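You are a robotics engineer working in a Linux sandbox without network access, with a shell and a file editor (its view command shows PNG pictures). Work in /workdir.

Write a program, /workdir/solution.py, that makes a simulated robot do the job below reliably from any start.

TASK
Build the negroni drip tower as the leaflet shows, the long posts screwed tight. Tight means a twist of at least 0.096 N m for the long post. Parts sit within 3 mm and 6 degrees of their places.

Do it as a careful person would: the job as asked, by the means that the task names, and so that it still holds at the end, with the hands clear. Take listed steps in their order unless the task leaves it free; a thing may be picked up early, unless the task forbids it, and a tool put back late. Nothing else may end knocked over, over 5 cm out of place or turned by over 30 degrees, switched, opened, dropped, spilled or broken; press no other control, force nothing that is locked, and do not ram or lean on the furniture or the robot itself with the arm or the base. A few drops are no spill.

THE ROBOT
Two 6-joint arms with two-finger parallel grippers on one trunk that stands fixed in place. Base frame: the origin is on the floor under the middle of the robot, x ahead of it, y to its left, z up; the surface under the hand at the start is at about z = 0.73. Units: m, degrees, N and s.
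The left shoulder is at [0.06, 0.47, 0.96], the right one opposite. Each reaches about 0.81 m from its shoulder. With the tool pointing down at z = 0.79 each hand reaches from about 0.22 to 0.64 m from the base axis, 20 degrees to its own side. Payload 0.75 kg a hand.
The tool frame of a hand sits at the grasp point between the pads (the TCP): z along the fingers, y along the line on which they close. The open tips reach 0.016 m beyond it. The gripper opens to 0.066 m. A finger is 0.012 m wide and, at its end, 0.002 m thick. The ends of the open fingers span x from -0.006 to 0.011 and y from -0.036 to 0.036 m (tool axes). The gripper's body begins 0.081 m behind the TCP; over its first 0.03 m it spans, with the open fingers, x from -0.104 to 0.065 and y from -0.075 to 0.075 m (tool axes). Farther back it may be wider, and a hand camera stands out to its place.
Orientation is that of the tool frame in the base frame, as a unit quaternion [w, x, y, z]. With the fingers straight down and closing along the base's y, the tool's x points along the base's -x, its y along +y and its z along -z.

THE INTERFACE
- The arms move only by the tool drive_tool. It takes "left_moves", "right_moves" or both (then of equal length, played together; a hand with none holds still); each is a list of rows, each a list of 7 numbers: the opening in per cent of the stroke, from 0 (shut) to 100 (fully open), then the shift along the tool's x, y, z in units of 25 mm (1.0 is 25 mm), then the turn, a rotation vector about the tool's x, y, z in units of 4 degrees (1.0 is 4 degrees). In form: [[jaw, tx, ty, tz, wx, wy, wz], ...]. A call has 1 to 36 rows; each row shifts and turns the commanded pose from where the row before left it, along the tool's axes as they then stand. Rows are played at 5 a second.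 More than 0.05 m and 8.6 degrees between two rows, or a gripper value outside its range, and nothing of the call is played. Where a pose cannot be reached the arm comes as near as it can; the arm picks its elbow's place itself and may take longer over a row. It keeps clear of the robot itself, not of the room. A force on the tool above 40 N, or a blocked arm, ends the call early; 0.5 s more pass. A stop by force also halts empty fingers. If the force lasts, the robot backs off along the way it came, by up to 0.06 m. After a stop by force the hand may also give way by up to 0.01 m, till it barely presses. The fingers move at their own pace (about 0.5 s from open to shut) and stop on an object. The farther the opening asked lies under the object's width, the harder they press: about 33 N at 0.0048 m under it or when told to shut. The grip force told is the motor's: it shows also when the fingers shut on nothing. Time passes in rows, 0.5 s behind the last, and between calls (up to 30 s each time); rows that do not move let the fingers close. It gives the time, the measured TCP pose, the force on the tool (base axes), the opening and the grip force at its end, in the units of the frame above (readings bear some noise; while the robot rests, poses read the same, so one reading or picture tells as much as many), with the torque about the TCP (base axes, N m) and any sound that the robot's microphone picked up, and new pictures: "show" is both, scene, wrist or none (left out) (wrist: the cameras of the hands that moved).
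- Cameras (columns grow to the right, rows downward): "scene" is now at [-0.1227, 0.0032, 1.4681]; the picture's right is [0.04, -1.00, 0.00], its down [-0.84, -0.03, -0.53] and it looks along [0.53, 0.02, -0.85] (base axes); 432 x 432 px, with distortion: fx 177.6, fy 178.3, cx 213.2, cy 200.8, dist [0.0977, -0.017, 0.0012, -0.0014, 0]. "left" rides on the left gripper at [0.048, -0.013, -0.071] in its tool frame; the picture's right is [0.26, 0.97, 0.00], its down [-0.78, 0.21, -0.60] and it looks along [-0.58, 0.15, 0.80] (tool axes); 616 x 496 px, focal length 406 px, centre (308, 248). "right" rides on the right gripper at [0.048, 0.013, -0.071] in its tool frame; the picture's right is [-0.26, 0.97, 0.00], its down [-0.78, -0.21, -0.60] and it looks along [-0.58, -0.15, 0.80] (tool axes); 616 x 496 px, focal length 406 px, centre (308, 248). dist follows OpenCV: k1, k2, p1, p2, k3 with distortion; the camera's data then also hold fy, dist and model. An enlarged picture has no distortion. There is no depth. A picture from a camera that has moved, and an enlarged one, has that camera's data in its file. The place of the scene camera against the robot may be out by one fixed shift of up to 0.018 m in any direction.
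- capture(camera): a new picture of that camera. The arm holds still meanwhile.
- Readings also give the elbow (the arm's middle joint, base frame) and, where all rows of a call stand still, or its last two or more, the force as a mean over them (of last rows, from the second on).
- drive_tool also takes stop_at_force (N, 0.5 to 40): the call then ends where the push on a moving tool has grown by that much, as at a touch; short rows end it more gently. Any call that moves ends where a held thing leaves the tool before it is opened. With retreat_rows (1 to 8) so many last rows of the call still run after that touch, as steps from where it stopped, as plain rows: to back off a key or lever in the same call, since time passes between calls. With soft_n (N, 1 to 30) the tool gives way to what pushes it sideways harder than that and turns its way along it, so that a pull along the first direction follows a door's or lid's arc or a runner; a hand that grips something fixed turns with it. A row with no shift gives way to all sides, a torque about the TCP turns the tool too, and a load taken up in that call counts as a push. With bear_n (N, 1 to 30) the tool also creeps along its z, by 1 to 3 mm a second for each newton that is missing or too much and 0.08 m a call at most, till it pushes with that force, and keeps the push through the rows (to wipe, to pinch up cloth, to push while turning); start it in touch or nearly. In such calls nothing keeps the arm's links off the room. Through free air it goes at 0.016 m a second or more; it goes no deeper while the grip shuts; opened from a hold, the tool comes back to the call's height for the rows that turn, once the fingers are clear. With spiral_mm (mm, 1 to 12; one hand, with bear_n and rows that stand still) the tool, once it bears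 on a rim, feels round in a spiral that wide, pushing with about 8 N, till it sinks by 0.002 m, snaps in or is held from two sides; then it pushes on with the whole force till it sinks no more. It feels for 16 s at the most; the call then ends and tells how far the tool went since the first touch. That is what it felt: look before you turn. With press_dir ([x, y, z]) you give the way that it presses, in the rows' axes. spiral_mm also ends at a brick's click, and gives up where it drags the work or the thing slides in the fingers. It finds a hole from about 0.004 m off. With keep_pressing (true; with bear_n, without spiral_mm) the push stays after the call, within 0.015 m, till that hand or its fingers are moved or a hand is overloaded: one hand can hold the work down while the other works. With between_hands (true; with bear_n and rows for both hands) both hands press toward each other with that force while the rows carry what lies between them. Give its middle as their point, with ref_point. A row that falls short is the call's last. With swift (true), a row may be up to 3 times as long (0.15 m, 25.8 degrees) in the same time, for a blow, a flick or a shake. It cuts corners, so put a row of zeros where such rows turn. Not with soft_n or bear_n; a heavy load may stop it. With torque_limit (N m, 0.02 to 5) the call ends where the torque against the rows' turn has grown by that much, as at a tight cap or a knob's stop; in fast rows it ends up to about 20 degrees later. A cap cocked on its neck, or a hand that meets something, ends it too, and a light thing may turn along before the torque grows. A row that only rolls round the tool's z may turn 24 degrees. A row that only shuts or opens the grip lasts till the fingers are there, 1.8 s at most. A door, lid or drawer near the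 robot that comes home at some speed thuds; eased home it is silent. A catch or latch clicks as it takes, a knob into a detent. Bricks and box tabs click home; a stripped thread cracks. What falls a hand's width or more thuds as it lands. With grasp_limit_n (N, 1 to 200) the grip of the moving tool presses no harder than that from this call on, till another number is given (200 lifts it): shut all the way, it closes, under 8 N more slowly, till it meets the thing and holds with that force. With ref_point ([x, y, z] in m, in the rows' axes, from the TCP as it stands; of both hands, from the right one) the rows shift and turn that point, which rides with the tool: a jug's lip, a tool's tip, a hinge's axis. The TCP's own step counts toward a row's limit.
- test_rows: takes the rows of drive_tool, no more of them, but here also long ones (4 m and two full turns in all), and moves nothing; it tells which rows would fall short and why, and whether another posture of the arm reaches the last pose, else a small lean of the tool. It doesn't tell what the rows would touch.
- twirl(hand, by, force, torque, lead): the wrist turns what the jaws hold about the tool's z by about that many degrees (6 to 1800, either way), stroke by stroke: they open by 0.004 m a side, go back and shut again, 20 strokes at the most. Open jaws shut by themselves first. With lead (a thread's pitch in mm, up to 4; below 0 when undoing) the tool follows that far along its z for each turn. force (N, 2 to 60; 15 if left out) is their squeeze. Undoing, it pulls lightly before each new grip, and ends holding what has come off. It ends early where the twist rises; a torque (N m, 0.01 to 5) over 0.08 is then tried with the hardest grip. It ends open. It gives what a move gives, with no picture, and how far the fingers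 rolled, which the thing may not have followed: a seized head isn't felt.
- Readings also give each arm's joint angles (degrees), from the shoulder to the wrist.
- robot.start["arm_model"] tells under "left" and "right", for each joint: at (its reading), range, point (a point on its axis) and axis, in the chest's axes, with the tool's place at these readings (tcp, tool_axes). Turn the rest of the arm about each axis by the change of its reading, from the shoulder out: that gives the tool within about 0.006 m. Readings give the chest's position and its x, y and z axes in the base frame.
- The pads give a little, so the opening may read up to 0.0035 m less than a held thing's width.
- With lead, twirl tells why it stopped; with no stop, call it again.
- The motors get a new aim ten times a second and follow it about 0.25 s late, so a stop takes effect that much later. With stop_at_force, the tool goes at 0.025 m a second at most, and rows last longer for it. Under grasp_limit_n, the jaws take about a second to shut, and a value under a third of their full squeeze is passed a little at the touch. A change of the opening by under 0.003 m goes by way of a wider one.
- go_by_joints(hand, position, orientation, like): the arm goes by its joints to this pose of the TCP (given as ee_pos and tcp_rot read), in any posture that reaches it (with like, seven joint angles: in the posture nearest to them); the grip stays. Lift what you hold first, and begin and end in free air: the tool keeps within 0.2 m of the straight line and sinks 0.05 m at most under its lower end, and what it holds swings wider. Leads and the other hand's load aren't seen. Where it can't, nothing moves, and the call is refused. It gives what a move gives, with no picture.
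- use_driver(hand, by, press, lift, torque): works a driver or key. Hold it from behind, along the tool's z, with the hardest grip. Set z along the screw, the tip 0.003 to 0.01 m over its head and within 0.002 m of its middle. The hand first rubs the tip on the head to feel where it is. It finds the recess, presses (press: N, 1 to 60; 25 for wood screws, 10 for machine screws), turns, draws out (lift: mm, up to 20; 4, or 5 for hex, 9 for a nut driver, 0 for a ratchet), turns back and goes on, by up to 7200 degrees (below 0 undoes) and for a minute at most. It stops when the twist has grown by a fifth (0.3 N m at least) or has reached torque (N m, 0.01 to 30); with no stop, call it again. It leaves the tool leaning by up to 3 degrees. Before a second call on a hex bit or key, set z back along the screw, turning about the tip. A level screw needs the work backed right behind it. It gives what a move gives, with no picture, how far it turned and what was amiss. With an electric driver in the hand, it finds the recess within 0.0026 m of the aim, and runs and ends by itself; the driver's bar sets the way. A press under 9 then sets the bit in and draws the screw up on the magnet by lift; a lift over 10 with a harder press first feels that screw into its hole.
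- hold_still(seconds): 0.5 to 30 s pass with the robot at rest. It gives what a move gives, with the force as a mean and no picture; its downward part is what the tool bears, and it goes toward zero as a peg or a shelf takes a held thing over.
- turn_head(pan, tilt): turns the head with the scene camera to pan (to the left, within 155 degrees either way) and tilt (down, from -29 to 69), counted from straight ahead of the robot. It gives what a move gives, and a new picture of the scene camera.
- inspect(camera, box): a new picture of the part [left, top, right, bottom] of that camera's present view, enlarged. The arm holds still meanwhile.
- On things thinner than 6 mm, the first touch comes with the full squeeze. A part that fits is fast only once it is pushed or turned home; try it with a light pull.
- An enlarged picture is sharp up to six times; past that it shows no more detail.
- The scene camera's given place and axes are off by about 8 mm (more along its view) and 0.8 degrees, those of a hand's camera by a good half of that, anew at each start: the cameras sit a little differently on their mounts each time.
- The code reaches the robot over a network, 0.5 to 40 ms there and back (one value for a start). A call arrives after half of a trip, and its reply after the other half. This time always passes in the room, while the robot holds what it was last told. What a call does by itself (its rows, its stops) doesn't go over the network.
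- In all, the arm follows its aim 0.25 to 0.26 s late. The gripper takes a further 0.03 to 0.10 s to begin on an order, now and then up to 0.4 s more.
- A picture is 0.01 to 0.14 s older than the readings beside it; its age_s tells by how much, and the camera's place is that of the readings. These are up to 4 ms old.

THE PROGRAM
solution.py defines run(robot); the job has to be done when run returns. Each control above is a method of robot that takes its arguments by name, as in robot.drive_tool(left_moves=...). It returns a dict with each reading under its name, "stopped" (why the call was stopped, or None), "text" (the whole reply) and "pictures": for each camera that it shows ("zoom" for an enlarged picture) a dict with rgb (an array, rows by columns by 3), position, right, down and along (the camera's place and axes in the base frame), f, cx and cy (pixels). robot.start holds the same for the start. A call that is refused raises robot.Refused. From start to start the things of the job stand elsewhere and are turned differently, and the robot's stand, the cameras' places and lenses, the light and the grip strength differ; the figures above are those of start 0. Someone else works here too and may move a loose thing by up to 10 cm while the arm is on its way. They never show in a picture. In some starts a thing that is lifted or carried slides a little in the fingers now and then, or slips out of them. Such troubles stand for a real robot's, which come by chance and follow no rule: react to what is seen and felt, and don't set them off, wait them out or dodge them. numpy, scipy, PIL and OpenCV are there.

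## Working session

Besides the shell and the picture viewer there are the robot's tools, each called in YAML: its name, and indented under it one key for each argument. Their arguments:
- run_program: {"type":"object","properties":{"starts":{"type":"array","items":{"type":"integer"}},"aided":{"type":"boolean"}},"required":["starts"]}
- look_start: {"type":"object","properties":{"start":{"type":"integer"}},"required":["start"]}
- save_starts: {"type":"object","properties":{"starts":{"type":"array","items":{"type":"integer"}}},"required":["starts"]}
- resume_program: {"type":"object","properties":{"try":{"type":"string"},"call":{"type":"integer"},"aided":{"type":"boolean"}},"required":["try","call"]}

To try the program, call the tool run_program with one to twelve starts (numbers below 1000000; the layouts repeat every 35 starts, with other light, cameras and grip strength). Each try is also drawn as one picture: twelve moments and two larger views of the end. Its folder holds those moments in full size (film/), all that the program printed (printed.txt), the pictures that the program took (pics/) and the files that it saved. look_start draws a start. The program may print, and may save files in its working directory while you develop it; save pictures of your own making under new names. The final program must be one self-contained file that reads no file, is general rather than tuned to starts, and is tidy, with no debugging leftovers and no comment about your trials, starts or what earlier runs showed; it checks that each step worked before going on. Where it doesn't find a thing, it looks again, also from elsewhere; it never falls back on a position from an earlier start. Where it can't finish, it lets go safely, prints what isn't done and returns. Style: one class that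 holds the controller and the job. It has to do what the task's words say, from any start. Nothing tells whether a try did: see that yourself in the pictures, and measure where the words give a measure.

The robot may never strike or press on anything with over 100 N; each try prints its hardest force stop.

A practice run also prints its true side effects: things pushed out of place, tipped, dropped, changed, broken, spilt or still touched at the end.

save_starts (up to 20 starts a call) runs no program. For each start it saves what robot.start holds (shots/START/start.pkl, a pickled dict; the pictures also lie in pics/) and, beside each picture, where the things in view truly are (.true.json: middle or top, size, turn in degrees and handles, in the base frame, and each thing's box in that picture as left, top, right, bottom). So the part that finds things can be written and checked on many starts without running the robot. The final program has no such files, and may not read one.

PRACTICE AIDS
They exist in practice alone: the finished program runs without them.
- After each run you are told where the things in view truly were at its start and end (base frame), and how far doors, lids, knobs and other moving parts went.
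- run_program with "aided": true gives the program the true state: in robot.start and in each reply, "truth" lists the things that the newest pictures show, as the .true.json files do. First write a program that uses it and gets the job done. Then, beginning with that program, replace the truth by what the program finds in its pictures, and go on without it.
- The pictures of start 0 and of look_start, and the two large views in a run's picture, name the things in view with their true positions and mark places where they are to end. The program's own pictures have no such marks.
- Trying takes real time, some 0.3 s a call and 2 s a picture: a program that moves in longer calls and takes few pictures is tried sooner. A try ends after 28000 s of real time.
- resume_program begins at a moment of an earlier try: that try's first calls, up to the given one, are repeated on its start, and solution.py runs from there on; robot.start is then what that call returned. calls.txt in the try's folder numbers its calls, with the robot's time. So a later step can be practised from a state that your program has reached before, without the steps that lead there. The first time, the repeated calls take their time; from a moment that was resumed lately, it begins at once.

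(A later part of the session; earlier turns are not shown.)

```bash
cd /workdir && cat src/d_hands.py
```

```text
    # ------------------------------------------------------------ planning grasps

    def grasps(self, name, start, width, lowest, top, upended=False):
        """Yields a cost, a key shared by grasps that differ only by a turn about the thing's axis, and a tool pose.

        A far or upended thing gets a finer choice, and under a lying one the fingertips stay off the table.
        """
        thing = self.things[name]
        flip = shift(z=thing.shape.height) @ turn(0, np.pi) if upended else np.eye(4)
        start = start @ flip
        lying = tilt_of(start) > 15 * DEG
        fine = upended or min(from_shoulder(hand, start[:3, 3])[0] for hand in SIDE) > 670
        if thing.shape.round:
            turns = np.arange(0, 360, 7.5 if fine else 15) * DEG + lying * np.arctan2(start[2, 1], start[2, 0])
            keys = [(tilt, 0, 0, 0) for tilt in (0, 10, 20, 30, 40, 50, 60, 75, 90, 105, 120)]
            bands = (99, 12, 8.5) if fine else (12,)
            keys += [(tilt, 0, max(top - lowest - band, 0), 0) for band in bands
                     for tilt in (range(28, 66, 3) if fine else (35, 45, 55)) if band == 99 or top - lowest > band + 1]
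        else:
            turns = (0, np.pi)
            variants = [(0, 0, 0), (-22, 0, 0), (22, 0, 0), (0, 5, 0), (0, 3, -5), (0, 3, 5), (0, 3, -10), (0, 3, 10)]
            keys = [(tilt, *variant) for tilt in (0, 10, 20, 30, 40) for variant in variants]
        keys = sorted({(way * tilt, *variant) for tilt, *variant in keys for way in (-1, 1)})
        for key in keys:
            tilt, along, higher, lean = key
            cos, corner = max(np.cos(tilt * DEG), 0), 5 * abs(np.sin(tilt * DEG))
            floor = lowest + higher
            depth = np.clip((top - 2 - floor - corner) / max(cos, 0.6), 4, 12 if cos > 0.5 else 7)
            if lying:
                depth = min(depth, max(4.0, (width / 2 - 3 - 5.5 * cos) / max(corner / 5, 0.1)))
            height = min(floor + depth * cos + corner, top - 1) if cos > 0.4 else (floor + top) / 2
            pad = shift(0 if thing.kind == "long post" else -PAD_X, 0, depth - PAD_TIP)
            cost = (tilt / 28) ** 2 + (tilt > 0) + abs(along) / 12 + min(higher, 5) + abs(lean) / 2
            for angle in turns:
                knob_hidden = 1 + np.cos(angle) + (90 if upended else 6) * np.sin(angle) ** 4 if name == "valve" else 0
                yield (cost + knob_hidden, (*key, upended), flip @ turn(2, angle) @ shift(along, 0, height)
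                       @ turn(1, np.pi + tilt * DEG) @ turn(0, lean * DEG) @ pad)

    def strain(self, hand, tool, rise):
        """How awkward it is to work at this tool pose, lift from it and draw back; with the joint readings."""
        readings = []
        for frame in (tool, shift(z=rise) @ tool, tool @ shift(z=-BACK)):
            readings.append(self.joints_at(hand, frame))
            if joint_room(readings[-1]) < -2 * DEG or np.abs(readings[-1] - readings[0]).max() > 50 * DEG:
                return np.inf, None
        q = readings[0] / DEG
        tight = max(0, 22 - min(joint_room(reading) for reading in readings) / DEG)
        return (tight / 11) ** 2 + (max(0, 60 - q[2]) / 20) ** 2 + (q[3] / 50) ** 2 + (q[5] / 130) ** 2, readings

    def crowding(self, hand, readings, jaw, around):
        gaps = [self.gaps(hand, q, jaw, around) for q in readings]
        if min(gap.min() for gap in gaps) < 4:
            return np.inf
        return sum((np.maximum(16 - gap, 0) ** 2 / 70 + np.maximum(7 - gap, 0) ** 2 / 2).sum() for gap in gaps)

    def plan_place(self, name, hand, width, grasp, goal, around):
        """The cost of the easiest of a goal's poses for a thing held so, and that pose.

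        A thing that is laid down is turned about its axis so that the fingers stay level.
        """
        frames, points = goal.frames, self.things[name].shape.points
        if tilt_of(frames[0]) > 15 * DEG:
            spins = [turn(2, np.arctan2(grasp[0, 1], grasp[1, 1]) + half) for half in (0, np.pi)]
            spin = min(spins, key=lambda spin: (frames[0] @ spin @ grasp)[2, 2])
            rise = apply(frames[0], points)[:, 2].min() - apply(frames[0] @ spin, points)[:, 2].min()
            frames = [shift(z=rise) @ frame @ spin for frame in frames]
        options = [(*self.strain(hand, frame @ grasp, goal.depth + HOVER), frame) for frame in frames
                   if (frame @ grasp)[2, 2] < -0.2]
        best = np.inf, None
        for cost, readings, frame in sorted(options, key=lambda option: option[0]):
            if cost >= best[0]:
                break
            cost += self.crowding(hand, readings, opening_for(width), around)
            if cost < best[0]:
                best = cost, frame
        return best

    def picks(self, name, start):
        """The ways within reach to grip a thing at this pose, the easiest first. Their crowding is left open."""
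        form, result = self.things[name].shape, []
        for grip in form.grips + form.head_grips * bool(tilt_of(start) > UPENDED):
            for hand, (cost, key, grasp) in itertools.product(SIDE, self.grasps(name, start, *grip)):
                tool = start @ grasp
                strain, readings = self.strain(hand, tool, LIFT) if abs(tool[2, 1]) < 0.35 and tool[2, 2] < -0.2 else (0, None)
                if readings:
                    result.append(Record(cost=cost + strain + 10 * abs(tool[2, 1]), hand=hand, width=grip[0], grasp=grasp,
                                         key=(hand, grip[0], key), readings=readings, crowding=None))
        return sorted(result, key=lambda pick: pick.cost)

    def plan_move(self, name, picks, goal, least=np.inf):
        """The best of these picks to take a thing to a goal, with the whole cost; None where none costs less than this."""
        own = surround([cloud(self.things[name].shape.points)])
        around = {hand: self.surroundings(hand, but=[name], parked=True) for hand in SIDE}
        best, placings = None, {}
        for pick in picks:
            hand, width, grasp = pick.hand, pick.width, pick.grasp
            if pick.cost + (pick.crowding or 0) >= least:
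                continue
            if pick.key not in placings or len(goal.frames) <= 2:
                free = min(body_gaps(body, grasp, own)[0] for body in HAND) >= 4
                placings[pick.key] = self.plan_place(name, hand, width, grasp, goal, around[hand])[0] if free else np.inf
            cost = pick.cost + placings[pick.key]
            if cost < least:
                if pick.crowding is None:
                    pick.crowding = self.crowding(hand, pick.readings, opening_for(width), around[hand])
                if cost + pick.crowding < least:
                    least = cost + pick.crowding
                    best = Record(cost=least, hand=hand, grasp=grasp, width=width)
        return best

    # ------------------------------------------------------------ looking

    def study(self, view, names):
        """Fits these things to a view, and then the others that it shows. Gives the support of all."""
        support = self.observe(view, names)
        return self.observe(view, self.known(but=names)) | support

    def refit(self, view, names, loosen, good, gain):
        """Fits things as they were and, unless that fit is good, again with their pose loosened.

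        Keeps the second fit only where it is better by the gain. Gives the support, and whether they have moved.
        """
        def mean_of(support):
            return np.mean([value for value in support.values() if value is not None] or [good])

        before, steady = self.saved(), self.observe(view, names)
        if mean_of(steady) >= good:
            return steady, False
        after = self.saved()
        self.restore(before)
        loosen()
        moved = self.observe(view, names)
        if any(moved.values()) and mean_of(moved) > max(mean_of(steady) + gain, 0.42):
            return moved, True
        self.restore(after)
        return steady, False

    def check_grip(self, view, name):
        """Fits a held thing. Gives whether it has slid in the fingers."""
        def loosen():
            self.put(name, self.grasp_of(name), SLID, self.things[name].parent, pivot=(PAD_X, 0, 8))

        return self.refit(view, [name], loosen, good=0.93, gain=0.07)[1]

    def tower(self):
        return [name for name, thing in self.things.items() if "base" in (name, thing.parent)]

    def uncovered(self):
        """The parts in the tower that have no other above them."""
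        parts = [name for name in SEATS if self.things[name].parent == "base"]
        return [name for k, name in enumerate(parts)
                if not any(name in SHELVES or other in SHELVES or SEATS[other][0] == SEATS[name][0] for other in parts[k + 1:])]

    def check_tower(self, view):
        """Fits the tower, which may have crept a little or been pushed. Gives the support of its parts."""
        self.doubt("base", CREPT)
        support = self.refit(view, self.tower(), lambda: self.doubt("base", PUSHED), good=0.7, gain=0.12)[0]
        held = self.arms[view.camera].held
        through_glass = held and self.things[held].shape.glass
        if max((value for value in support.values() if value is not None), default=1.0) < (0.18 if through_glass else 0.35):
            self.miss("base")
        return support

    def viewpoints(self, hand, point, distances, count):
        """Yields joint readings at which the hand's camera looks at a point, with the camera's place."""
        bearing = from_shoulder(hand, point)[1]
        for sideways, outward, roll in self.random.normal((0, -10, 0), (22, 25, 75), (count, 3)) * DEG:
            aim = turn(2, bearing) @ turn(0, sideways) @ turn(1, np.pi - outward) @ turn(2, roll) @ CAMERA_ON_HAND[hand]
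            camera = pose(aim[:3, :3], point) @ turn(0, 9 * DEG) @ shift(z=-self.random.uniform(*distances)) @ turn(0, -9 * DEG)
            q = self.joints_at(hand, camera @ inverse(CAMERA_ON_HAND[hand]))
            if joint_room(q) > 4 * DEG and abs(q[3]) < 70 * DEG and unit(camera[:3, 3] - point)[2] > 0.45:
                yield q, camera[:3, 3]

    def free_views(self, options, margin):
        """Yields those of the options (merit, hand, joint readings, ...) where the arm has room, the best first."""
        around = {hand: self.surroundings(hand, parked=True) for hand in SIDE}
        for option in sorted(options, key=lambda option: -option[0]):
            hand, q = option[1:3]
            if links(hand, q)[-1][0, 3] > 170 and self.gaps(hand, q, OPEN, around[hand]).min() > margin + 10:
                yield option

    def visit(self, options, margin):
        """Goes to the best free one of the options and gives the view from there."""
        for _, hand, q in self.free_views(options, margin):
            self.park(OTHER[hand])
            self.arms[hand].jaw = OPEN
            self.travel(hand, q, margin)
            return self.hand_view(hand)
        raise Failure("there is no free place to look from")

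    def look_at(self, points, merit, name=None, distance=210):
        """A view of some points of a thing, from about this distance. The merit rates the direction to the camera."""
        centre = points.mean(0)
        options = [(merit(unit(eye - centre)) - np.abs(q - self.arms[hand].q).max() / 15 - farther / 100, hand, q, eye)
                   for hand in SIDE for farther, count in ((0, 900), (60, 300), (120, 300))
                   for q, eye in self.viewpoints(hand, centre, distance + farther + np.array([-28, 30]), count)]
        view = self.visit([(rating - 2 * self.screened(eye, points, name)[1].mean(), hand, q)
                           for rating, hand, q, eye in itertools.islice(self.free_views(options, 28), 150)], 28)
        self.observe(view, self.boards(), least=0.6)
        return view

    def boards(self):
        return [name for name in self.known(but=["leaflet"]) if not self.things[name].shape.round]

    def calibrate(self, hand):
        """Looks at the boards from the places that tell most about the errors of the arm and its camera."""
        for _ in range(7):
            options = []
            for name in set(self.boards()) - {"shelf rest"}:
                frame, change = self.locate(name)
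                centre = frame @ shift(z=self.things[name].shape.height)
                for q, _ in self.viewpoints(hand, centre[:3, 3], (200, 340), 300 if name == "base" else 120):
                    rows = adjoint(inverse(centre)) @ (change - self.locate_camera(hand, q)[1])
                    rows /= np.array([0.4 * DEG] * 3 + [0.7] * 3)[:, None]
                    gain = np.linalg.slogdet(np.eye(6) + rows @ self.covariance @ rows.T)[1]
                    options.append((gain - np.abs(q - self.arms[hand].q).max() / 3 + (name == "base"), hand, q))
            self.study(self.visit(options, 55), self.boards())

    # ------------------------------------------------------------ picking and placing

    def look_before(self, hand, name):
        """Makes sure, from close by, that a thing is still there, unless it has just been found again at this very place."""
        thing = self.things[name]
        found_again = any(norm((hint - self.where(name))[:3, 3]) < 6 for hint in thing.hints[:1])
        self.doubt(name, [0, 0, 0 if thing.shape.round else 0.5 * DEG, 1.5, 1.5, 0])
        support = self.study(self.hand_view(hand), [name])[name]
        if support is not None and support < thing.shape.least_support and not found_again:
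            self.miss(name)

    def pick(self, name, plan):
        """Looks at a thing from close by, grips it and lifts it."""
        hand, grasp, arm = plan.hand, plan.grasp, self.arms[plan.hand]
        self.park(OTHER[hand])
        arm.width, arm.jaw = plan.width, opening_for(plan.width)
        self.travel(hand, self.joints_at(hand, self.where(name) @ grasp @ shift(z=-BACK)))
        self.look_before(hand, name)
        tool = self.where(name) @ grasp
        self.slide(hand, tool @ shift(z=-0.6 * BACK))
        self.slide(hand, tool, pace=8)
        self.settle(hand, tool, tolerance=0.9, tries=3)
        self.grip(name, hand)
        self.slide(hand, shift(z=LIFT) @ self.where(hand), pace=7, free=False)

    def grip(self, name, hand):
        """Shuts the fingers on a thing, which they centre and more or less square between them."""
        arm, thing = self.arms[hand], self.things[name]
        self.set_jaw(hand, 0)
        if not -5 < arm.gap - arm.width < 2.5:
            self.set_jaw(hand, opening_for(arm.width))
            self.miss(name)
        frame, across = inverse(self.where(hand)) @ self.where(name), np.array([0.0, 1.0, 0.0])
        pad = apply(inverse(frame), (PAD_X, 0, 8))
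        touch = pad * ((0, 0, 1) if thing.shape.round else (1, 0, 1))
        side = unit(frame[1, :3] * (1, 1, 0)) if thing.shape.round else across * np.sign(frame[1, 1])
        squaring = np.cross(frame[:3, :3] @ side, across)
        squared = nudge([*squaring, 0, 0, 0]) @ frame
        squared[:3, 3] += apply(frame, touch) * (1, 0, 1) - apply(squared, touch)
        thing.hints = [self.where(name)]
        self.put(name, squared, np.add(IN_HAND, [*0.6 * np.abs(squaring), 0, 0, 0]), hand, pivot=(PAD_X, 0, 8))
        if name == "valve":
            spin = thing.index[2]
            self.covariance[spin, spin] += (4 * DEG) ** 2
        arm.held = name

    def release(self, hand, parent, frame):
        """Opens the fingers and draws the hand back. The thing is taken to rest in its parent at this pose."""
        arm, name = self.arms[hand], self.arms[hand].held
        self.put(name, frame, [0.4 * DEG, 0.4 * DEG, 0, 0.6, 0.6, 0.4], parent)
        arm.held = None
        self.set_jaw(hand, opening_for(arm.width))
        self.slide(hand, self.where(hand) @ shift(z=-BACK), pace=8, free=False)

    def tool_for(self, name, frame):
        """The tool pose that brings a held thing to this pose."""
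        return frame @ inverse(self.grasp_of(name))

    def carry_low(self, name, frame):
        """Keeps a held thing near the table on its way to the foot of the tower, so that it could not fall far."""
        hand, form = self.things[name].parent, self.things[name].shape
        around, away = self.surroundings(hand), (self.where(name) - frame)[:3, 3] * (1, 1, 0)
        for height, distance, swing in itertools.product((40, 65), (110, 140, 170), (0, -25, 25)):
            via = shift(*apply(turn(2, swing * DEG), distance * unit(away))) @ frame
            via[2, 3] += TABLE + height - apply(via, form.points)[:, 2].min()
            q = self.joints_at(hand, self.tool_for(name, via))
            if norm(away) > distance + 50 and frame[2, 3] > via[2, 3] + 30 and joint_room(q) > 0:
                if self.gaps(hand, q, self.arms[hand].gap, around, self.load(hand)).min() > 24:
                    return self.travel(hand, q, margin=18)

    def hover(self, name, goal):
        """Carries a held thing to just above its goal. Gives the pose it is to get, within the goal's parent."""
        hand = self.things[name].parent
        self.check_grip(self.hand_view(hand), name)
        grasp = inverse(self.grasp_of(name))
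        for fall in (0,) if goal.parent else (0, 4, 9):
            raised = Record(depth=goal.depth, frames=[shift(z=fall) @ frame for frame in goal.frames])
            frame = self.plan_place(name, hand, self.arms[hand].width, grasp, raised, self.surroundings(hand))[1]
            if frame is not None:
                break
        else:
            raise Failure(f"the {name} cannot be set down as it is held")
        seat = inverse(self.where(goal.parent)) @ frame
        self.things[name].hints.append(frame)
        if goal.parent:
            self.carry_low(name, frame)
        self.travel(hand, self.joints_at(hand, shift(z=goal.depth + HOVER) @ self.tool_for(name, frame)))
        return seat

    def lower(self, name, goal, seat, aside, swing):
        """Lines a held thing up over its seat by sight and lets it down. Gives how much too high it stays.

        While it enters, it is swung to and fro about its axis, so that it slides down the chamfers.
        """
        hand = self.things[name].parent

        def tool(height, angle=0.0):
            return self.tool_for(name, shift(*aside, height) @ self.where(goal.parent) @ seat @ turn(2, angle))

        while swing > 0.2 * DEG and min(joint_room(self.joints_at(hand, tool(0, way * swing))) for way in (-1, 1)) < 0:
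            swing /= 2
        for height in (13, 7) if goal.parent else (13,):
            view = self.hand_view(hand)
            slid = self.check_grip(view, name)
            if goal.parent:
                self.check_tower(view)
            if slid:
                self.slide(hand, tool(goal.depth + 18), pace=5)
            self.slide(hand, tool(goal.depth + height), pace=5)
        for height in (5, 4, 3.5, 3) if goal.parent else ():
            if height < 5 and norm(self.offset(name, goal, seat)[:2] - aside) < 0.6:
                break
            self.follow(hand, [self.joints_at(hand, tool(goal.depth + height))])
        height = self.offset(name, goal, seat)[2]
        for _ in range(5):
            entering = height > goal.depth - 5 and goal.parent
            end = max(goal.depth - 7, -3) if entering else -3
            rows = 16 if entering and swing else int((height - end) / 3) + 1
            path = [tool(height + (end - height) * k / rows, bool(entering) * swing * np.sin(k * np.pi / 4))
                    for k in range(1, rows + 1)]
            self.follow(hand, [self.joints_at(hand, frame) for frame in path], free=False)
            self.check_grip(self.hand_view(hand), name)
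            last, (*aside, height) = height, self.offset(name, goal, seat)
            if height < 1.8 or height > last - 1 or not goal.parent:
                break
        return height

    def offset(self, name, goal, seat):
        return (self.where(name) - self.where(goal.parent) @ seat)[:3, 3]
```

```bash
cd /workdir && cat dev/vl.py dev/ed.py dev/mk.sh dev/j1.py dev/j2.py; ls dev
```

```text
import sys;sys.path.insert(0,'/workdir/dev')
exec(open('/workdir/dev/lib.py').read())
class R0:
    def __init__(s): s.start=pickle.load(open('/workdir/shots/0/start.pkl','rb'))
def vload(pat,after=False):
    f=sorted(glob.glob('/workdir/runs/'+pat))[0];v,m,c,t,arms,scene,to=pickle.load(open(f,'rb'))
    b=TowerBuilder(R0());v.rgb=cv2.imdecode(v.png,1);v.rgb=v.rgb[...,::-1].copy() if getattr(v,'jpg',0) else v.rgb;c=c.astype(float);v.image=colours(v.rgb)
    for x in t.values(): x.shape=SHAPES[x.kind];x.decoys=[]
    b.restore((m,c,t));b.arms=arms;b.scene=scene
    b.table_rays=to;b.label_side=-1
    if after:
        m,t=pickle.load(open(os.path.dirname(f)+'/after'+os.path.basename(f)[:4]+'.pkl','rb'))
        for x in t.values(): x.shape=SHAPES[x.kind]
        b.restore((m,c,t))
    return b,v
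import os
def ps(T): return f"[{T[0,3]:.1f} {T[1,3]:.1f} {T[2,3]:.1f} y{yaw_of(T)/DEG:.0f} t{tilt_of(T)/DEG:.1f}]"
def crop(b,v,im,name,half=130,zoom=1):
    u=project(v,b.locate_camera(v.camera)[0],apply(b.where(name),b.things[name].shape.centre))*zoom
    return cv2.getRectSubPix(im,(2*half,2*half),tuple(map(float,u)))
def sload(pat):
    f=sorted(glob.glob('/workdir/runs/'+pat))[0];b=TowerBuilder(R0());b.__dict__.update(pickle.load(open(f,'rb')))
    for t in b.things.values(): t.shape=SHAPES[t.kind];t.decoys=getattr(t,'decoys',[])
    for a in b.arms.values():
        if len(a.stand)==3: a.stand=np.r_[b.new_state([0,0,0]),a.stand]
    return b
def who(b,hand,q,jaw,n=None,load=()):
    R=[];B=b.bodies(hand,q,jaw);B+=[(body,B[2][1]@f) for body,f in load]
    for k,(body,frame) in enumerate(B):
        x,_,z=apply(frame,body.points).T
        R.append((round((z-TABLE).min()),k,'table'));R.append((round(np.maximum(z-PLATE_TOP,x-PLATE_FRONT).min()),k,'plate'))
        for m,c in b.clouds([m for m in b.known(but=[n]) if b.things[m].parent!=hand]).items(): R.append((round(body_gaps(body,frame,c)[0]),k,m))
    return sorted(R)[:2]
def best_grasps(b,n,top=4):
    R=[]
    for hand,grip in itertools.product(SIDE,b.things[n].shape.grips):
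        ar=b.surroundings(hand,but=[n],parked=True);jaw=opening_for(grip[0])
        for cost,key,g in b.grasps(n,b.where(n),*grip):
            T=b.where(n)@g;qs=[b.joints_at(hand,F) for F in (T,shift(z=LIFT)@T,T@shift(z=-BACK))];room=min(joint_room(q) for q in qs)/DEG
            if room>-6 and abs(qs[0][3])<1.3 and T[2,2]<-.2 and abs(T[2,1])<.35:
                G=[b.gaps(hand,q,jaw,ar).min() for q in qs];R.append((min(room+2,min(G)-4),round(room,1),hand,key,np.round(qs[0]/DEG),np.round(G),jaw,qs[int(np.argmin(G))]))
    for r in sorted(R,key=lambda r:-r[0])[:top]: print('  ',*r[1:-1],who(b,r[2],r[-1],r[-2],n))
def sub(f,a,b,n=1):
    f=f if '/' in f else __import__('glob').glob(f'/workdir/src/{f}_*.py')[0]
    s=open(f).read();assert s.count(a)>=1,(f,a);assert n==0 or s.count(a)==1,('many',f,a);open(f,'w').write(s.replace(a,b))
def cut(f,a,b,new):
    "replace from the start of a up to (not including) b"
    f=f if '/' in f else __import__('glob').glob(f'/workdir/src/{f}_*.py')[0]
    s=open(f).read();i=s.index(a);j=s.index(b,i+1) if b else len(s);open(f,'w').write(s[:i]+new+s[j:])
#!/bin/bash
# usage: mk.sh main.py  -> solution.py with dev hooks
cd /workdir; cat src/[a-y]_*.py dev/hooks.py dev/$1 > solution.py; python3 -m py_compile solution.py
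def run(robot):
    b=Dev(Spy(robot));t0=time.time()
    try: b.build()
    except Exception: say(traceback.format_exc());print(traceback.format_exc()[-400:])
    finish(b,t0)
MOST_TROUBLES=14
class Clumsy(Dev):
    def grip(s,name,hand):
        super().grip(name,hand)
        s.fuse=int(s.dice.integers(3,42)) if name not in s.dropped and s.dice.random()<.25 else None
        s.dropped.append(name)
    def drive(s,hand,commands,**k):
        a=s.arms[hand]
        if a.held and s.fuse is not None and not k:
            if s.fuse<len(commands)-1:
                n,s.fuse=s.fuse,None
                if n: super().drive(hand,commands[:n])
                say('!! DROP',a.held,ps(s.where(a.held)));a.jaw=min(a.width+7,OPEN);super().drive(hand,commands[n:n+2]);s.set_jaw(hand,0)
                raise Failure('injected drop')
            s.fuse-=len(commands)
        return super().drive(hand,commands,**k)
def run(robot):
    b=Clumsy(Spy(robot));t0=time.time();b.dice=np.random.default_rng(int(abs(robot.start['left_ee_pos'][0]*1e5+robot.start['right_ee_pos'][1]*1e4)));b.dropped=[];b.fuse=None
    try: b.build()
    except Exception: say(traceback.format_exc());print(traceback.format_exc()[-400:])
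    finish(b,t0)
at.py
c1.py
c2.py
c3.py
cal1.py
cal2.py
cal2b.py
cal3.py
cal4.py
cr.py
e1.py
e2.py
e3.py
e4.py
ed.py
fake.py
fing.py
fr1.py
fr2.py
fr3.py
grip2.py
hooks.py
j1.py
j2.py
j3.py
kin.py
lg.sh
lib.py
lint.py
mk.sh
ov.py
p1.py
p2.py
p3.py
p4.py
p5.py
pl.py
plot.py
pnp0.py
prof.py
r1.py
s1.py
s2.py
s3.py
s4.py
s5.py
s6.py
sheet.py
show3.py
show4.py
t1.py
t2.py
t3.py
t4.py
v1.py
v2.py
v3.py
v4.py
v5.py
v6.py
vis.py
vl.py
x1.py
x10.py
x11.py
x12.py
x13.py
x14.py
x15.py
x2.py
x3.py
x4.py
x5.py
x6.py
x7.py
x8.py
x9.py
```

```bash
cd /workdir && cat src/b_sight.py
```

```text
# ---------------------------------------------------------------- pictures

def project(view, camera, points):
    local = (points - camera[:3, 3]) @ camera[:3, :3]
    return local[..., :2] / np.maximum(local[..., 2:], 1.0) * view.f + view.centre


def colours(rgb):
    """Logarithmic brightness, two colour differences and the blue channel, lightly smoothed."""
    log = cv2.GaussianBlur(np.log(rgb.astype(np.float32) + 12), (0, 0), 0.8)
    red, green, blue = cv2.split(log)
    return cv2.merge([(red + green + blue) / 3, 1.8 * (red - green), 1.2 * ((red + green) / 2 - blue), blue])


def sample(image, pixels, mode=cv2.INTER_LINEAR):
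    pixels = pixels.astype(np.float32)
    return cv2.remap(image, pixels[..., 0], pixels[..., 1], mode, borderMode=cv2.BORDER_REPLICATE)


def edge_maps(image, scale, looks):
    """For each look and each of eight directions, how clearly such an edge or line crosses each pixel."""
    dx, dy = (cv2.Sobel(image[..., :3], cv2.CV_32F, *order, scale=0.25) for order in ((1, 0), (0, 1)))
    xx, xy, yy = (dx * dx).sum(2), (dx * dy).sum(2), (dy * dy).sum(2)
    blue, reach = cv2.GaussianBlur(image[..., 3], (0, 0), 0.5), LINE_WIDTH * scale / 2 + 1.6
    maps = []
    for look in range(looks):
        planes = []
        for angle in np.arange(8) * np.pi / 8:
            cos, sin = np.cos(angle), np.sin(angle)
            if look == EDGE:
                planes.append(np.sqrt(np.maximum(xx * cos * cos + 2 * xy * cos * sin + yy * sin * sin, 0)))
            else:
                line = blue if look == BRIGHT_LINE else -blue
                sides = [cv2.warpAffine(line, np.float32([[1, 0, way * cos], [0, 1, way * sin]]), line.shape[::-1],
                                        borderMode=cv2.BORDER_REPLICATE) for way in (-reach, reach)]
                planes.append(line - np.maximum(*sides))
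        maps += [np.maximum(planes[k] - 0.7 * np.maximum(planes[k - 4], 0), 0) for k in range(8)]
    return [(m * m / (m * m + 0.07 ** 2)).astype(np.float32) for m in maps]


def spread(maps, radius):
    """The maps widened by a radius in pixels, less their local mean so that clutter does not score."""
    result = []
    for plane in maps:
        if radius >= 2:
            plane = cv2.dilate(cv2.blur(plane, (2, 2)), np.ones((int(radius) + 1,) * 2, np.uint8))
        size = int(6 * radius + 7) | 1
        result.append(cv2.GaussianBlur(plane, (0, 0), 0.6 * radius) - 0.8 * cv2.blur(plane, (size, size)))
    return np.array(result)


def map_index(normals, looks):
    return np.round(np.arctan2(normals[:, 1], normals[:, 0]) / (np.pi / 8)).astype(int) % 8 + 8 * looks


def find_edges(image, pixels, normals, looks, scale, window):
    """For each outline point: the offset along its normal of the likeliest edge, and that edge's strength."""
    flank = int(round(LINE_WIDTH * min(scale, CLOSE_UP) + 3.2))
    offsets = np.arange(-2 * window - flank, 2 * window + flank + 1) / 2
    along = normals[:, ::-1] * (1, -1)
    line = pixels[:, None] + offsets[:, None] * normals[:, None]
    profile = sum(sample(image, line + way * along[:, None]) for way in (-1.4, 0, 1.4)) / 3
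    slope = norm(profile[:, flank + 2:2 - flank, :3] - profile[:, flank - 2:-2 - flank, :3])
    blue = cv2.GaussianBlur(profile[..., 3], (7, 1), 1.0) * np.where(looks == DARK_LINE, -1, 1)[:, None]
    ridge = blue[:, flank:-flank] - np.maximum(blue[:, :-2 * flank], blue[:, 2 * flank:])
    noise = np.percentile(slope, 25, axis=1, keepdims=True)
    strength = np.where(looks[:, None] == EDGE, slope, ridge) - np.minimum(noise, 1.5 * np.median(noise)) + 0.012
    offsets = offsets[flank:-flank]
    peaks = (strength[:, 1:-1] >= strength[:, :-2]) & (strength[:, 1:-1] >= strength[:, 2:])
    merit = peaks * np.minimum(strength[:, 1:-1], 0.25) * np.exp(-(offsets[1:-1] / window) ** 2)
    row, best = np.arange(len(pixels)), merit.argmax(1) + 1
    before, top, after = (strength[row, best + k] for k in (-1, 0, 1))
    fine = np.clip(0.5 * (before - after) / np.minimum(before - 2 * top + after, -1e-6), -1, 1)
    return offsets[best] + fine / 2, top * peaks[row, best - 1]


def behind(body, eye, points, margin):
    """Whether the sight lines from the eye to the points (in the body's frame) pass through the convex body."""
    start = body.planes[:, :3] @ eye + body.planes[:, 3] - margin
    rate = (points - eye) @ body.planes[:, :3].T
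    crossing = -start / np.where(np.abs(rate) < 1e-9, 1e-9, rate)
    enter = np.where(rate < 0, crossing, 0).max(1)
    leave = np.where(rate >= 0, crossing, 1).min(1)
    return enter < leave


def material_maps(image):
    """For each material, how well each pixel's colour suits it."""
    pixels = image[::4, ::4, :3].reshape(-1, 3)
    pixels = pixels[pixels[:, 0] > np.percentile(pixels[:, 0], 90) - 1.0]
    greenest = np.median(pixels[pixels[:, 1] <= np.percentile(pixels[:, 1], 15)], axis=0)
    colour = image[..., :3] - np.median(pixels[norm((pixels - greenest)[:, 1:]) < 0.12], axis=0)
    maps = {name: np.max([np.clip(1 - np.maximum(np.float32(low) - colour, colour - np.float32(high)).max(2) / 0.08, 0, 1)
                          for low, high in ranges], axis=0) for name, ranges in MATERIALS.items()}
    blue = image[..., 3]
    lines = blue - cv2.morphologyEx(blue, cv2.MORPH_OPEN, np.ones((5, 5), np.uint8))
    colourless = (colour[..., 1] < 0.55) & (colour[..., 2] < 0.35)
    maps["glass"] = cv2.dilate(np.clip(lines / 0.05 - 1, 0, 1) * colourless, np.ones((5, 5), np.uint8))
    return maps


class Failure(Exception):
    """A step could not be done."""


class TowerBuilder:
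    """Holds the estimate of the world, the arm controller and the job."""

    def __init__(self, robot):
        self.robot = robot
        self.random = np.random.default_rng(0)
        self.mean, self.covariance = np.zeros(0), np.zeros((0, 0))
        self.things, self.arms = {}, {}
        self.scene = Record(mount=self.new_state([1.0 * DEG] * 3 + [11.0] * 3), given=np.eye(4))
        for hand in SIDE:
            self.arms[hand] = Record(
                offsets=self.new_state(np.array([1.2, 0.5, 0.4, 3.8, 2.0, 3.0]) * DEG),
                stand=self.new_state([0.4 * DEG, 0.4 * DEG, 0, 4.0, 4.0, 2.5]),
                mount=self.new_state([0.35 * DEG] * 3 + [3.5, 3.5, 6.0]), jitter=self.new_state(JITTER),
                exact=False, held=None, width=0.0, jaw=OPEN, bias=np.zeros((2, 6)), way=np.zeros(6, int))
        for name in ("base", *FIXTURES, *SEATS):
            kind = "full rack" if name == "rack" else name.rstrip(" 12")
            self.things[name] = Record(kind=kind, shape=SHAPES[kind], index=self.new_state(np.zeros(6)),
                                       frame=np.eye(4), parent=None, lost=True, hints=[], decoys=[],
                                       tight=False, reseated=0)
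        self.table_rays = self.site = self.label_side = None
        self.calibrated = False
        self.take(robot.start)
        for arm in self.arms.values():
            arm.command = arm.read

    # ------------------------------------------------------------ the estimate

    def new_state(self, deviations):
        """Adds unknowns to the filter and gives their indices."""
        index = np.arange(len(self.mean), len(self.mean) + len(deviations))
        self.mean = np.pad(self.mean, (0, len(index)))
        self.covariance = np.pad(self.covariance, (0, len(index)))
        self.forget(index, deviations)
        return index

    def forget(self, index, deviations):
        self.mean[index] = self.covariance[index, :] = self.covariance[:, index] = 0
        self.covariance[index, index] = np.square(deviations)

    def fade(self, index, deviations, kept):
        """Keeps only a part of what is known of these unknowns."""
        self.mean[index] *= kept
        self.covariance[index, :] *= kept
        self.covariance[:, index] *= kept
        self.covariance[index, index] += (1 - kept ** 2) * np.square(deviations)

    def put(self, name, frame, deviations, parent=None, pivot=None):
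        """Starts a thing afresh at a pose within its parent: the world (None), a hand or another thing.

        The deviations are turns about the pivot and shifts, both in the parent's axes.
        """
        thing = self.things[name]
        thing.frame, thing.parent, thing.lost = frame, parent, False
        self.forget(thing.index, np.zeros(6))
        self.doubt(name, deviations, pivot)

    def doubt(self, name, deviations, pivot=None):
        """Adds to the uncertainty of a thing's pose."""
        thing = self.things[name]
        pivot = apply(thing.frame, thing.shape.centre) if pivot is None else pivot
        ways = adjoint(inverse(thing.frame) @ shift(*pivot)) * deviations
        self.covariance[np.ix_(thing.index, thing.index)] += ways @ ways.T

    def saved(self):
        return self.mean.copy(), self.covariance.copy(), {name: copy(thing) for name, thing in self.things.items()}

    def restore(self, state):
        self.mean, self.covariance = state[0].copy(), state[1].copy()
        for name, thing in state[2].items():
            vars(self.things[name]).update(vars(thing))

    def locate(self, name):
        """The true pose of a hand's tool or of a thing, and how it twists with the unknowns."""
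        change = np.zeros((6, len(self.mean)))
        if name is None:
            return np.eye(4), change
        if name in SIDE:
            return self.locate_tool(name, self.arms[name].q)
        thing = self.things[name]
        parent, change = self.locate(thing.parent)
        change[:, thing.index] = adjoint(parent @ thing.frame)
        return parent @ thing.frame @ nudge(self.mean[thing.index]), change

    def stand_error(self, hand):
        """The small motion by which a whole arm sits off its given place."""
        return SHOULDER[hand] @ nudge(self.mean[self.arms[hand].stand]) @ inverse(SHOULDER[hand])

    def locate_tool(self, hand, q):
        arm, side, stand = self.arms[hand], SIDE[hand], self.stand_error(hand)
        frames = [stand @ frame for frame in links(hand, q + self.mean[arm.offsets])]
        change = np.zeros((6, len(self.mean)))
        for index, frame, axis in zip(arm.offsets, frames, (2, 1, 1, 2, 1, 2)):
            change[:, index] = adjoint(frame)[:, axis] * (side if axis == 2 else 1)
        change[:, arm.stand] = adjoint(SHOULDER[hand])
        change[:, arm.jitter] = adjoint(frames[-1])
        return frames[-1] @ nudge(self.mean[arm.jitter]), change

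    def where(self, name):
        return self.locate(name)[0]

    def locate_camera(self, camera, q=None):
        if camera == "scene":
            nominal, change, index = self.scene.given, self.locate(None)[1], self.scene.mount
        else:
            tool, change = self.locate_tool(camera, self.arms[camera].q if q is None else q)
            nominal, index = tool @ CAMERA_ON_HAND[camera], self.arms[camera].mount
        change[:, index] = adjoint(nominal)
        return nominal @ nudge(self.mean[index]), change

    def take(self, reply):
        """Takes over the readings of a reply, and gives views of its pictures."""
        for hand, arm in self.arms.items():
            if hand + "_ee_pos" in reply:
                rotation = Rotation.from_quat(np.roll(reply[hand + "_tcp_rot"], -1)).as_matrix()
                arm.read = pose(rotation, 1000 * np.array(reply[hand + "_ee_pos"]))
                arm.q = joints_for(hand, arm.read)
                arm.gap, arm.squeeze = 1000 * reply[hand + "_finger_gap"], reply[hand + "_finger_force"]
                arm.force, arm.torque = np.array(reply[hand + "_force"]), np.array(reply[hand + "_torque"])
        return {camera: self.view_of(camera, picture) for camera, picture in reply.get("pictures", {}).items()
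                if camera != "zoom"}

    def view_of(self, camera, picture):
        axes = Rotation.from_matrix(np.array([picture[key] for key in ("right", "down", "along")]).T).as_matrix()
        if camera == "scene":
            self.scene.given = pose(axes, 1000 * np.array(picture["position"]))
        else:
            arm = self.arms[camera]
            arm.read = pose(axes @ CAMERA_ON_HAND[camera][:3, :3].T, arm.read[:3, 3])
            arm.q = joints_for(camera, arm.read)
        return Record(camera=camera, rgb=picture["rgb"], image=colours(picture["rgb"]), f=picture["f"],
                      centre=np.array([picture["cx"], picture["cy"]]) - 0.5)

    # ------------------------------------------------------------ fitting shapes to pictures

    def bodies(self, hand, q=None, gap=None):
        """The convex bodies of an arm with their frames: fingers, hand, forearm, upper arm."""
        arm = self.arms[hand]
        q, gap = arm.q if q is None else q, arm.gap if gap is None else gap
        stand = self.stand_error(hand)
        frames = [stand @ frame for frame in links(hand, q + self.mean[arm.offsets])]
        tool = frames[-1]
        return ([(finger, tool @ shift(y=side * gap / 2)) for finger, side in zip(FINGERS, (-1, 1))]
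                + [(body, tool) for body in HAND] + [(FOREARM, frames[3] @ shift(z=-300)), (UPPER_ARM, frames[1])])

    def screened(self, eye, points, name):
        """Which points of a thing lie behind the thing itself, and which behind other things."""
        by_itself, by_others = np.zeros(len(points), bool), behind(PLATE, eye, points, 3.0)
        rays = unit(eye - points)
        for other, thing in self.things.items():
            if thing.shape.glass or thing.lost and other != name:
                continue
            frame, result = self.where(other), by_itself if other == name else by_others
            offset = apply(frame, thing.shape.centre) - points
            nearest = (offset * rays).sum(1)
            radius = thing.shape.radius + 1
            close = ~result & (nearest > -radius) & (norm(offset - nearest[:, None] * rays) < radius)
            if close.any():
                first = np.maximum(nearest[close] - radius, 0.9 if other == name else 3.0)
                depths = first[:, None] + np.linspace(0, 1, 56) ** 1.3 * (nearest[close] + radius - first)[:, None]
                probes = points[close, None] + depths[..., None] * rays[close, None]
                for piece in thing.shape.pieces:
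                    inside = distance_to(piece, apply(inverse(frame @ piece.frame), probes)).min(1)
                    result[close] |= inside < (-0.4 if other == name else 0.4)
        return by_itself, by_others

    def hidden(self, view, eye, points, name):
        """The same, with the arms among the other things."""
        by_itself, by_others = self.screened(eye, points, name)
        for hand in SIDE:
            own = hand == view.camera
            for body, frame in self.bodies(hand)[:2 if own else None]:
                back = inverse(frame)
                by_others |= behind(body, apply(back, eye), apply(back, points), 1.0 if own else 3.0)
        return by_itself, by_others

    def in_view(self, view, name):
        shape = self.things[name].shape
        camera = self.locate_camera(view.camera)[0]
        local = apply(inverse(camera) @ self.where(name), shape.points[::7])
        pixels = project(view, np.eye(4), local)
        return ((pixels > 0) & (pixels < view.image.shape[1::-1]) & (local[:, 2:] > 20)).all(1).sum() > 2

    def outline(self, view, name, occlusion=True):
        """Points on the visible edges of a thing, in its own frame, with their tangents."""
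        thing, camera = self.things[name], self.locate_camera(view.camera)[0]
        frame, eye = self.where(name), camera[:3, 3]
        scale = view.f / norm(apply(frame, thing.shape.centre) - eye)
        step = max(3.0 / scale, thing.shape.radius / 28, 1.2)
        parts = []
        for piece in thing.shape.pieces:
            edges = turned_edges if piece.round else board_edges
            for points, tangents, look in edges(piece, apply(inverse(frame @ piece.frame), eye), step, scale > CLOSE_UP):
                parts.append(np.c_[apply(piece.frame, points), tangents @ piece.frame[:3, :3].T,
                                   np.full(len(points), look)])
        parts, share = np.vstack(parts), 1.0
        if occlusion:
            world = apply(frame, parts[:, :3])
            pixels = project(view, camera, world)
            keep = (pixels > 3).all(1) & (pixels < np.array(view.image.shape[1::-1]) - 4).all(1)
            by_itself, by_others = self.hidden(view, eye, world, name)
            keep &= ((world - eye) @ camera[:3, 2] > 20) & ~by_itself & ~by_others
            parts, share = parts[keep], keep.sum() / max((~by_itself).sum(), 1)
        return Record(name=name, points=parts[:, :3], tangents=parts[:, 3:6], looks=parts[:, 6].astype(int),
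                      scale=scale, share=share)

    def trace(self, view, outline):
        """An outline's pixels and normals, their motion with a nudge of the thing, and that nudge's unknowns."""
        camera, camera_change = self.locate_camera(view.camera)
        frame, change = self.locate(outline.name)
        relative = inverse(camera) @ frame
        local = apply(relative, outline.points)
        lens = np.zeros((len(local), 2, 3))
        lens[:, 0, 0] = lens[:, 1, 1] = 1
        lens[:, :, 2] = -local[:, :2] / local[:, 2:]
        lens = lens * (view.f / local[:, 2])[:, None, None] @ relative[:3, :3]
        tangents = unit(np.einsum("nij,nj->ni", lens, outline.tangents))
        arms = outline.points - self.things[outline.name].shape.centre
        motion = np.concatenate([np.cross(arms[:, None], lens), lens], axis=2)
        centre = frame @ shift(*self.things[outline.name].shape.centre)
        return Record(pixels=local[:, :2] / local[:, 2:] * view.f + view.centre, normals=tangents[:, ::-1] * (1, -1),
                      motion=motion, change=adjoint(inverse(centre)) @ (change - camera_change),
                      eye=apply(inverse(centre), camera[:3, 3]))

    def search(self, view, outlines, most):
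        """Moves the estimate, within its uncertainty and so many pixels, to where the outlines best meet the picture's edges."""
        traces = [self.trace(view, outline) for outline in outlines]
        change = np.vstack([trace.change for trace in traces])
        variances, ways = np.linalg.eigh(change @ self.covariance @ change.T)
        ways = ways[:, variances > 1e-12] / np.sqrt(variances[variances > 1e-12])
        states = self.covariance @ change.T @ ways
        stride = 1 + sum(len(outline.points) for outline in outlines) // 400
        moves = np.vstack([trace.motion @ (trace.change @ states) for trace in traces])[::stride]
        pixels = np.vstack([trace.pixels for trace in traces])[::stride]
        planes = np.concatenate([map_index(trace.normals, outline.looks)
                                 for trace, outline in zip(traces, outlines)])[::stride]
        _, sizes, axes = np.linalg.svd(moves.reshape(-1, moves.shape[2]) / np.sqrt(len(moves)), full_matrices=False)
        if sizes[0] < 0.7:
            return
        axes, sizes = axes[sizes > 0.3], sizes[sizes > 0.3]
        axes, sizes = axes * np.minimum(most / sizes, 1)[:, None], np.minimum(sizes, most)
        moves, states = (moves @ axes.T).astype(np.float32), states @ axes.T
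        margin = 3.5 * norm(sizes) + 20
        low = np.maximum(pixels.min(0) - margin, 0).astype(int)
        high = np.minimum(pixels.max(0) + margin, view.image.shape[1::-1]).astype(int)
        maps = edge_maps(view.image[low[1]:high[1], low[0]:high[0]], min(outlines[0].scale, CLOSE_UP), planes.max() // 8 + 1)
        radius = 2.0 ** np.clip(np.round(np.log2(sizes[0] / 5)), 0, 3)
        guesses = self.random.normal(size=(int(np.clip(400 * sizes[0], 1000, 9000)), len(sizes))) * 1.25
        guesses[0] = 0
        while radius >= 1:
            field = np.pad(spread(maps, radius), ((0, 0), (1, 1), (1, 1)))
            for reach in (1.0, 0.6, 0.35):
                at = (pixels - low + 1.5).astype(np.float32) + np.tensordot(guesses.astype(np.float32), moves, (1, 2))
                at = np.clip(at, 0, high - low + 1).astype(np.int32)
                scores = field[planes, at[..., 1], at[..., 0]].mean(1) - 0.003 * (guesses ** 2).sum(1)
                best = guesses[np.argsort(-scores)[:int(20 * radius)]]
                steps = self.random.normal(size=(900, len(sizes))) * np.minimum(reach * radius * 1.3 / sizes, 0.7)
                guesses = np.vstack([best, best[self.random.integers(len(best), size=900)] + steps])
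            radius /= 2
        self.mean = self.mean + states @ best[0]

    def refine(self, view, outlines, prior, window):
        """One step of the filter from the edges near the outlines. Gives the covariance and each one's support."""
        changes, weights, pulls, support = [], [], [], {}
        for outline in outlines:
            trace = self.trace(view, outline)
            offsets, strength = find_edges(view.image, trace.pixels, trace.normals, outline.looks,
                                           outline.scale, window + int(outline.scale / 3))
            tolerance = max(0.3 * window, 0.25 * outline.scale)
            weight = np.clip((strength - 0.025) / 0.05, 0, 1) / (1 + (offsets / tolerance) ** 2) ** 2
            support[outline.name] = np.mean((strength > 0.04) & (np.abs(offsets) < max(1.1, 0.45 * outline.scale)))
            weight *= min(1.0, 80 / len(weight)) / max(0.6, 0.2 * outline.scale) ** 2
            rows = np.einsum("ni,nij->nj", trace.normals, trace.motion)
            information = rows.T @ (rows * weight[:, None])
            depth_error = np.r_[0, 0, 0, trace.eye * self.things[outline.name].shape.size_error]
            model_error = np.diag(np.square(MODEL_ERROR)) + np.outer(depth_error, depth_error)
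            floor = np.linalg.inv(np.eye(6) + information @ model_error)
            changes.append(trace.change)
            weights.append(floor @ information)
            pulls.append(floor @ rows.T @ (weight * offsets))
        change, weight = np.vstack(changes), block_diag(*weights)
        gain = self.covariance @ change.T @ np.linalg.inv(np.eye(len(change))
                                                          + weight @ change @ self.covariance @ change.T)
        self.mean = prior + gain @ (np.concatenate(pulls) + weight @ change @ (self.mean - prior))
        covariance = self.covariance - gain @ weight @ change @ self.covariance
        return (covariance + covariance.T) / 2, support

    def keep_above_table(self, name):
        """Where a fit has left a loose thing sunk in the table, lifts it the way that its pose is least sure."""
        thing = self.things[name]
        for _ in range(3 if thing.parent is None and name in SEATS else 0):
            frame, change = self.locate(name)
            points = apply(frame, thing.shape.points)
            lowest = points[points[:, 2].argmin()]
            rise = np.r_[np.cross(lowest, UP), UP] @ change[:, thing.index]
            way = self.covariance[np.ix_(thing.index, thing.index)] @ rise
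            self.mean[thing.index] += way * max(TABLE - lowest[2], 0) / (rise @ way + 0.1)

    def observe(self, view, names, least=0.42, most=99.0):
        """Fits things to a view together. Gives their support: None where too little of them can be seen."""
        prior = self.mean.copy()

        def outlines_of(names):
            outlines = (self.outline(view, name) for name in names if self.in_view(view, name))
            return [outline for outline in outlines if len(outline.points) >= 22]

        outlines = outlines_of(names)
        result = dict.fromkeys(names)
        if outlines:
            self.search(view, outlines, most)
            outlines = outlines_of(names)
        while outlines:
            for window in (3, 3, 2, 2):
                covariance, support = self.refine(view, outlines, prior, window)
            result.update(support)
            if min(support.values()) >= least:
                self.covariance = covariance
                for outline in outlines:
                    self.keep_above_table(outline.name)
                return result
            outlines = [outline for outline in outlines if support[outline.name] >= least]
        self.mean = prior
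        return result
```

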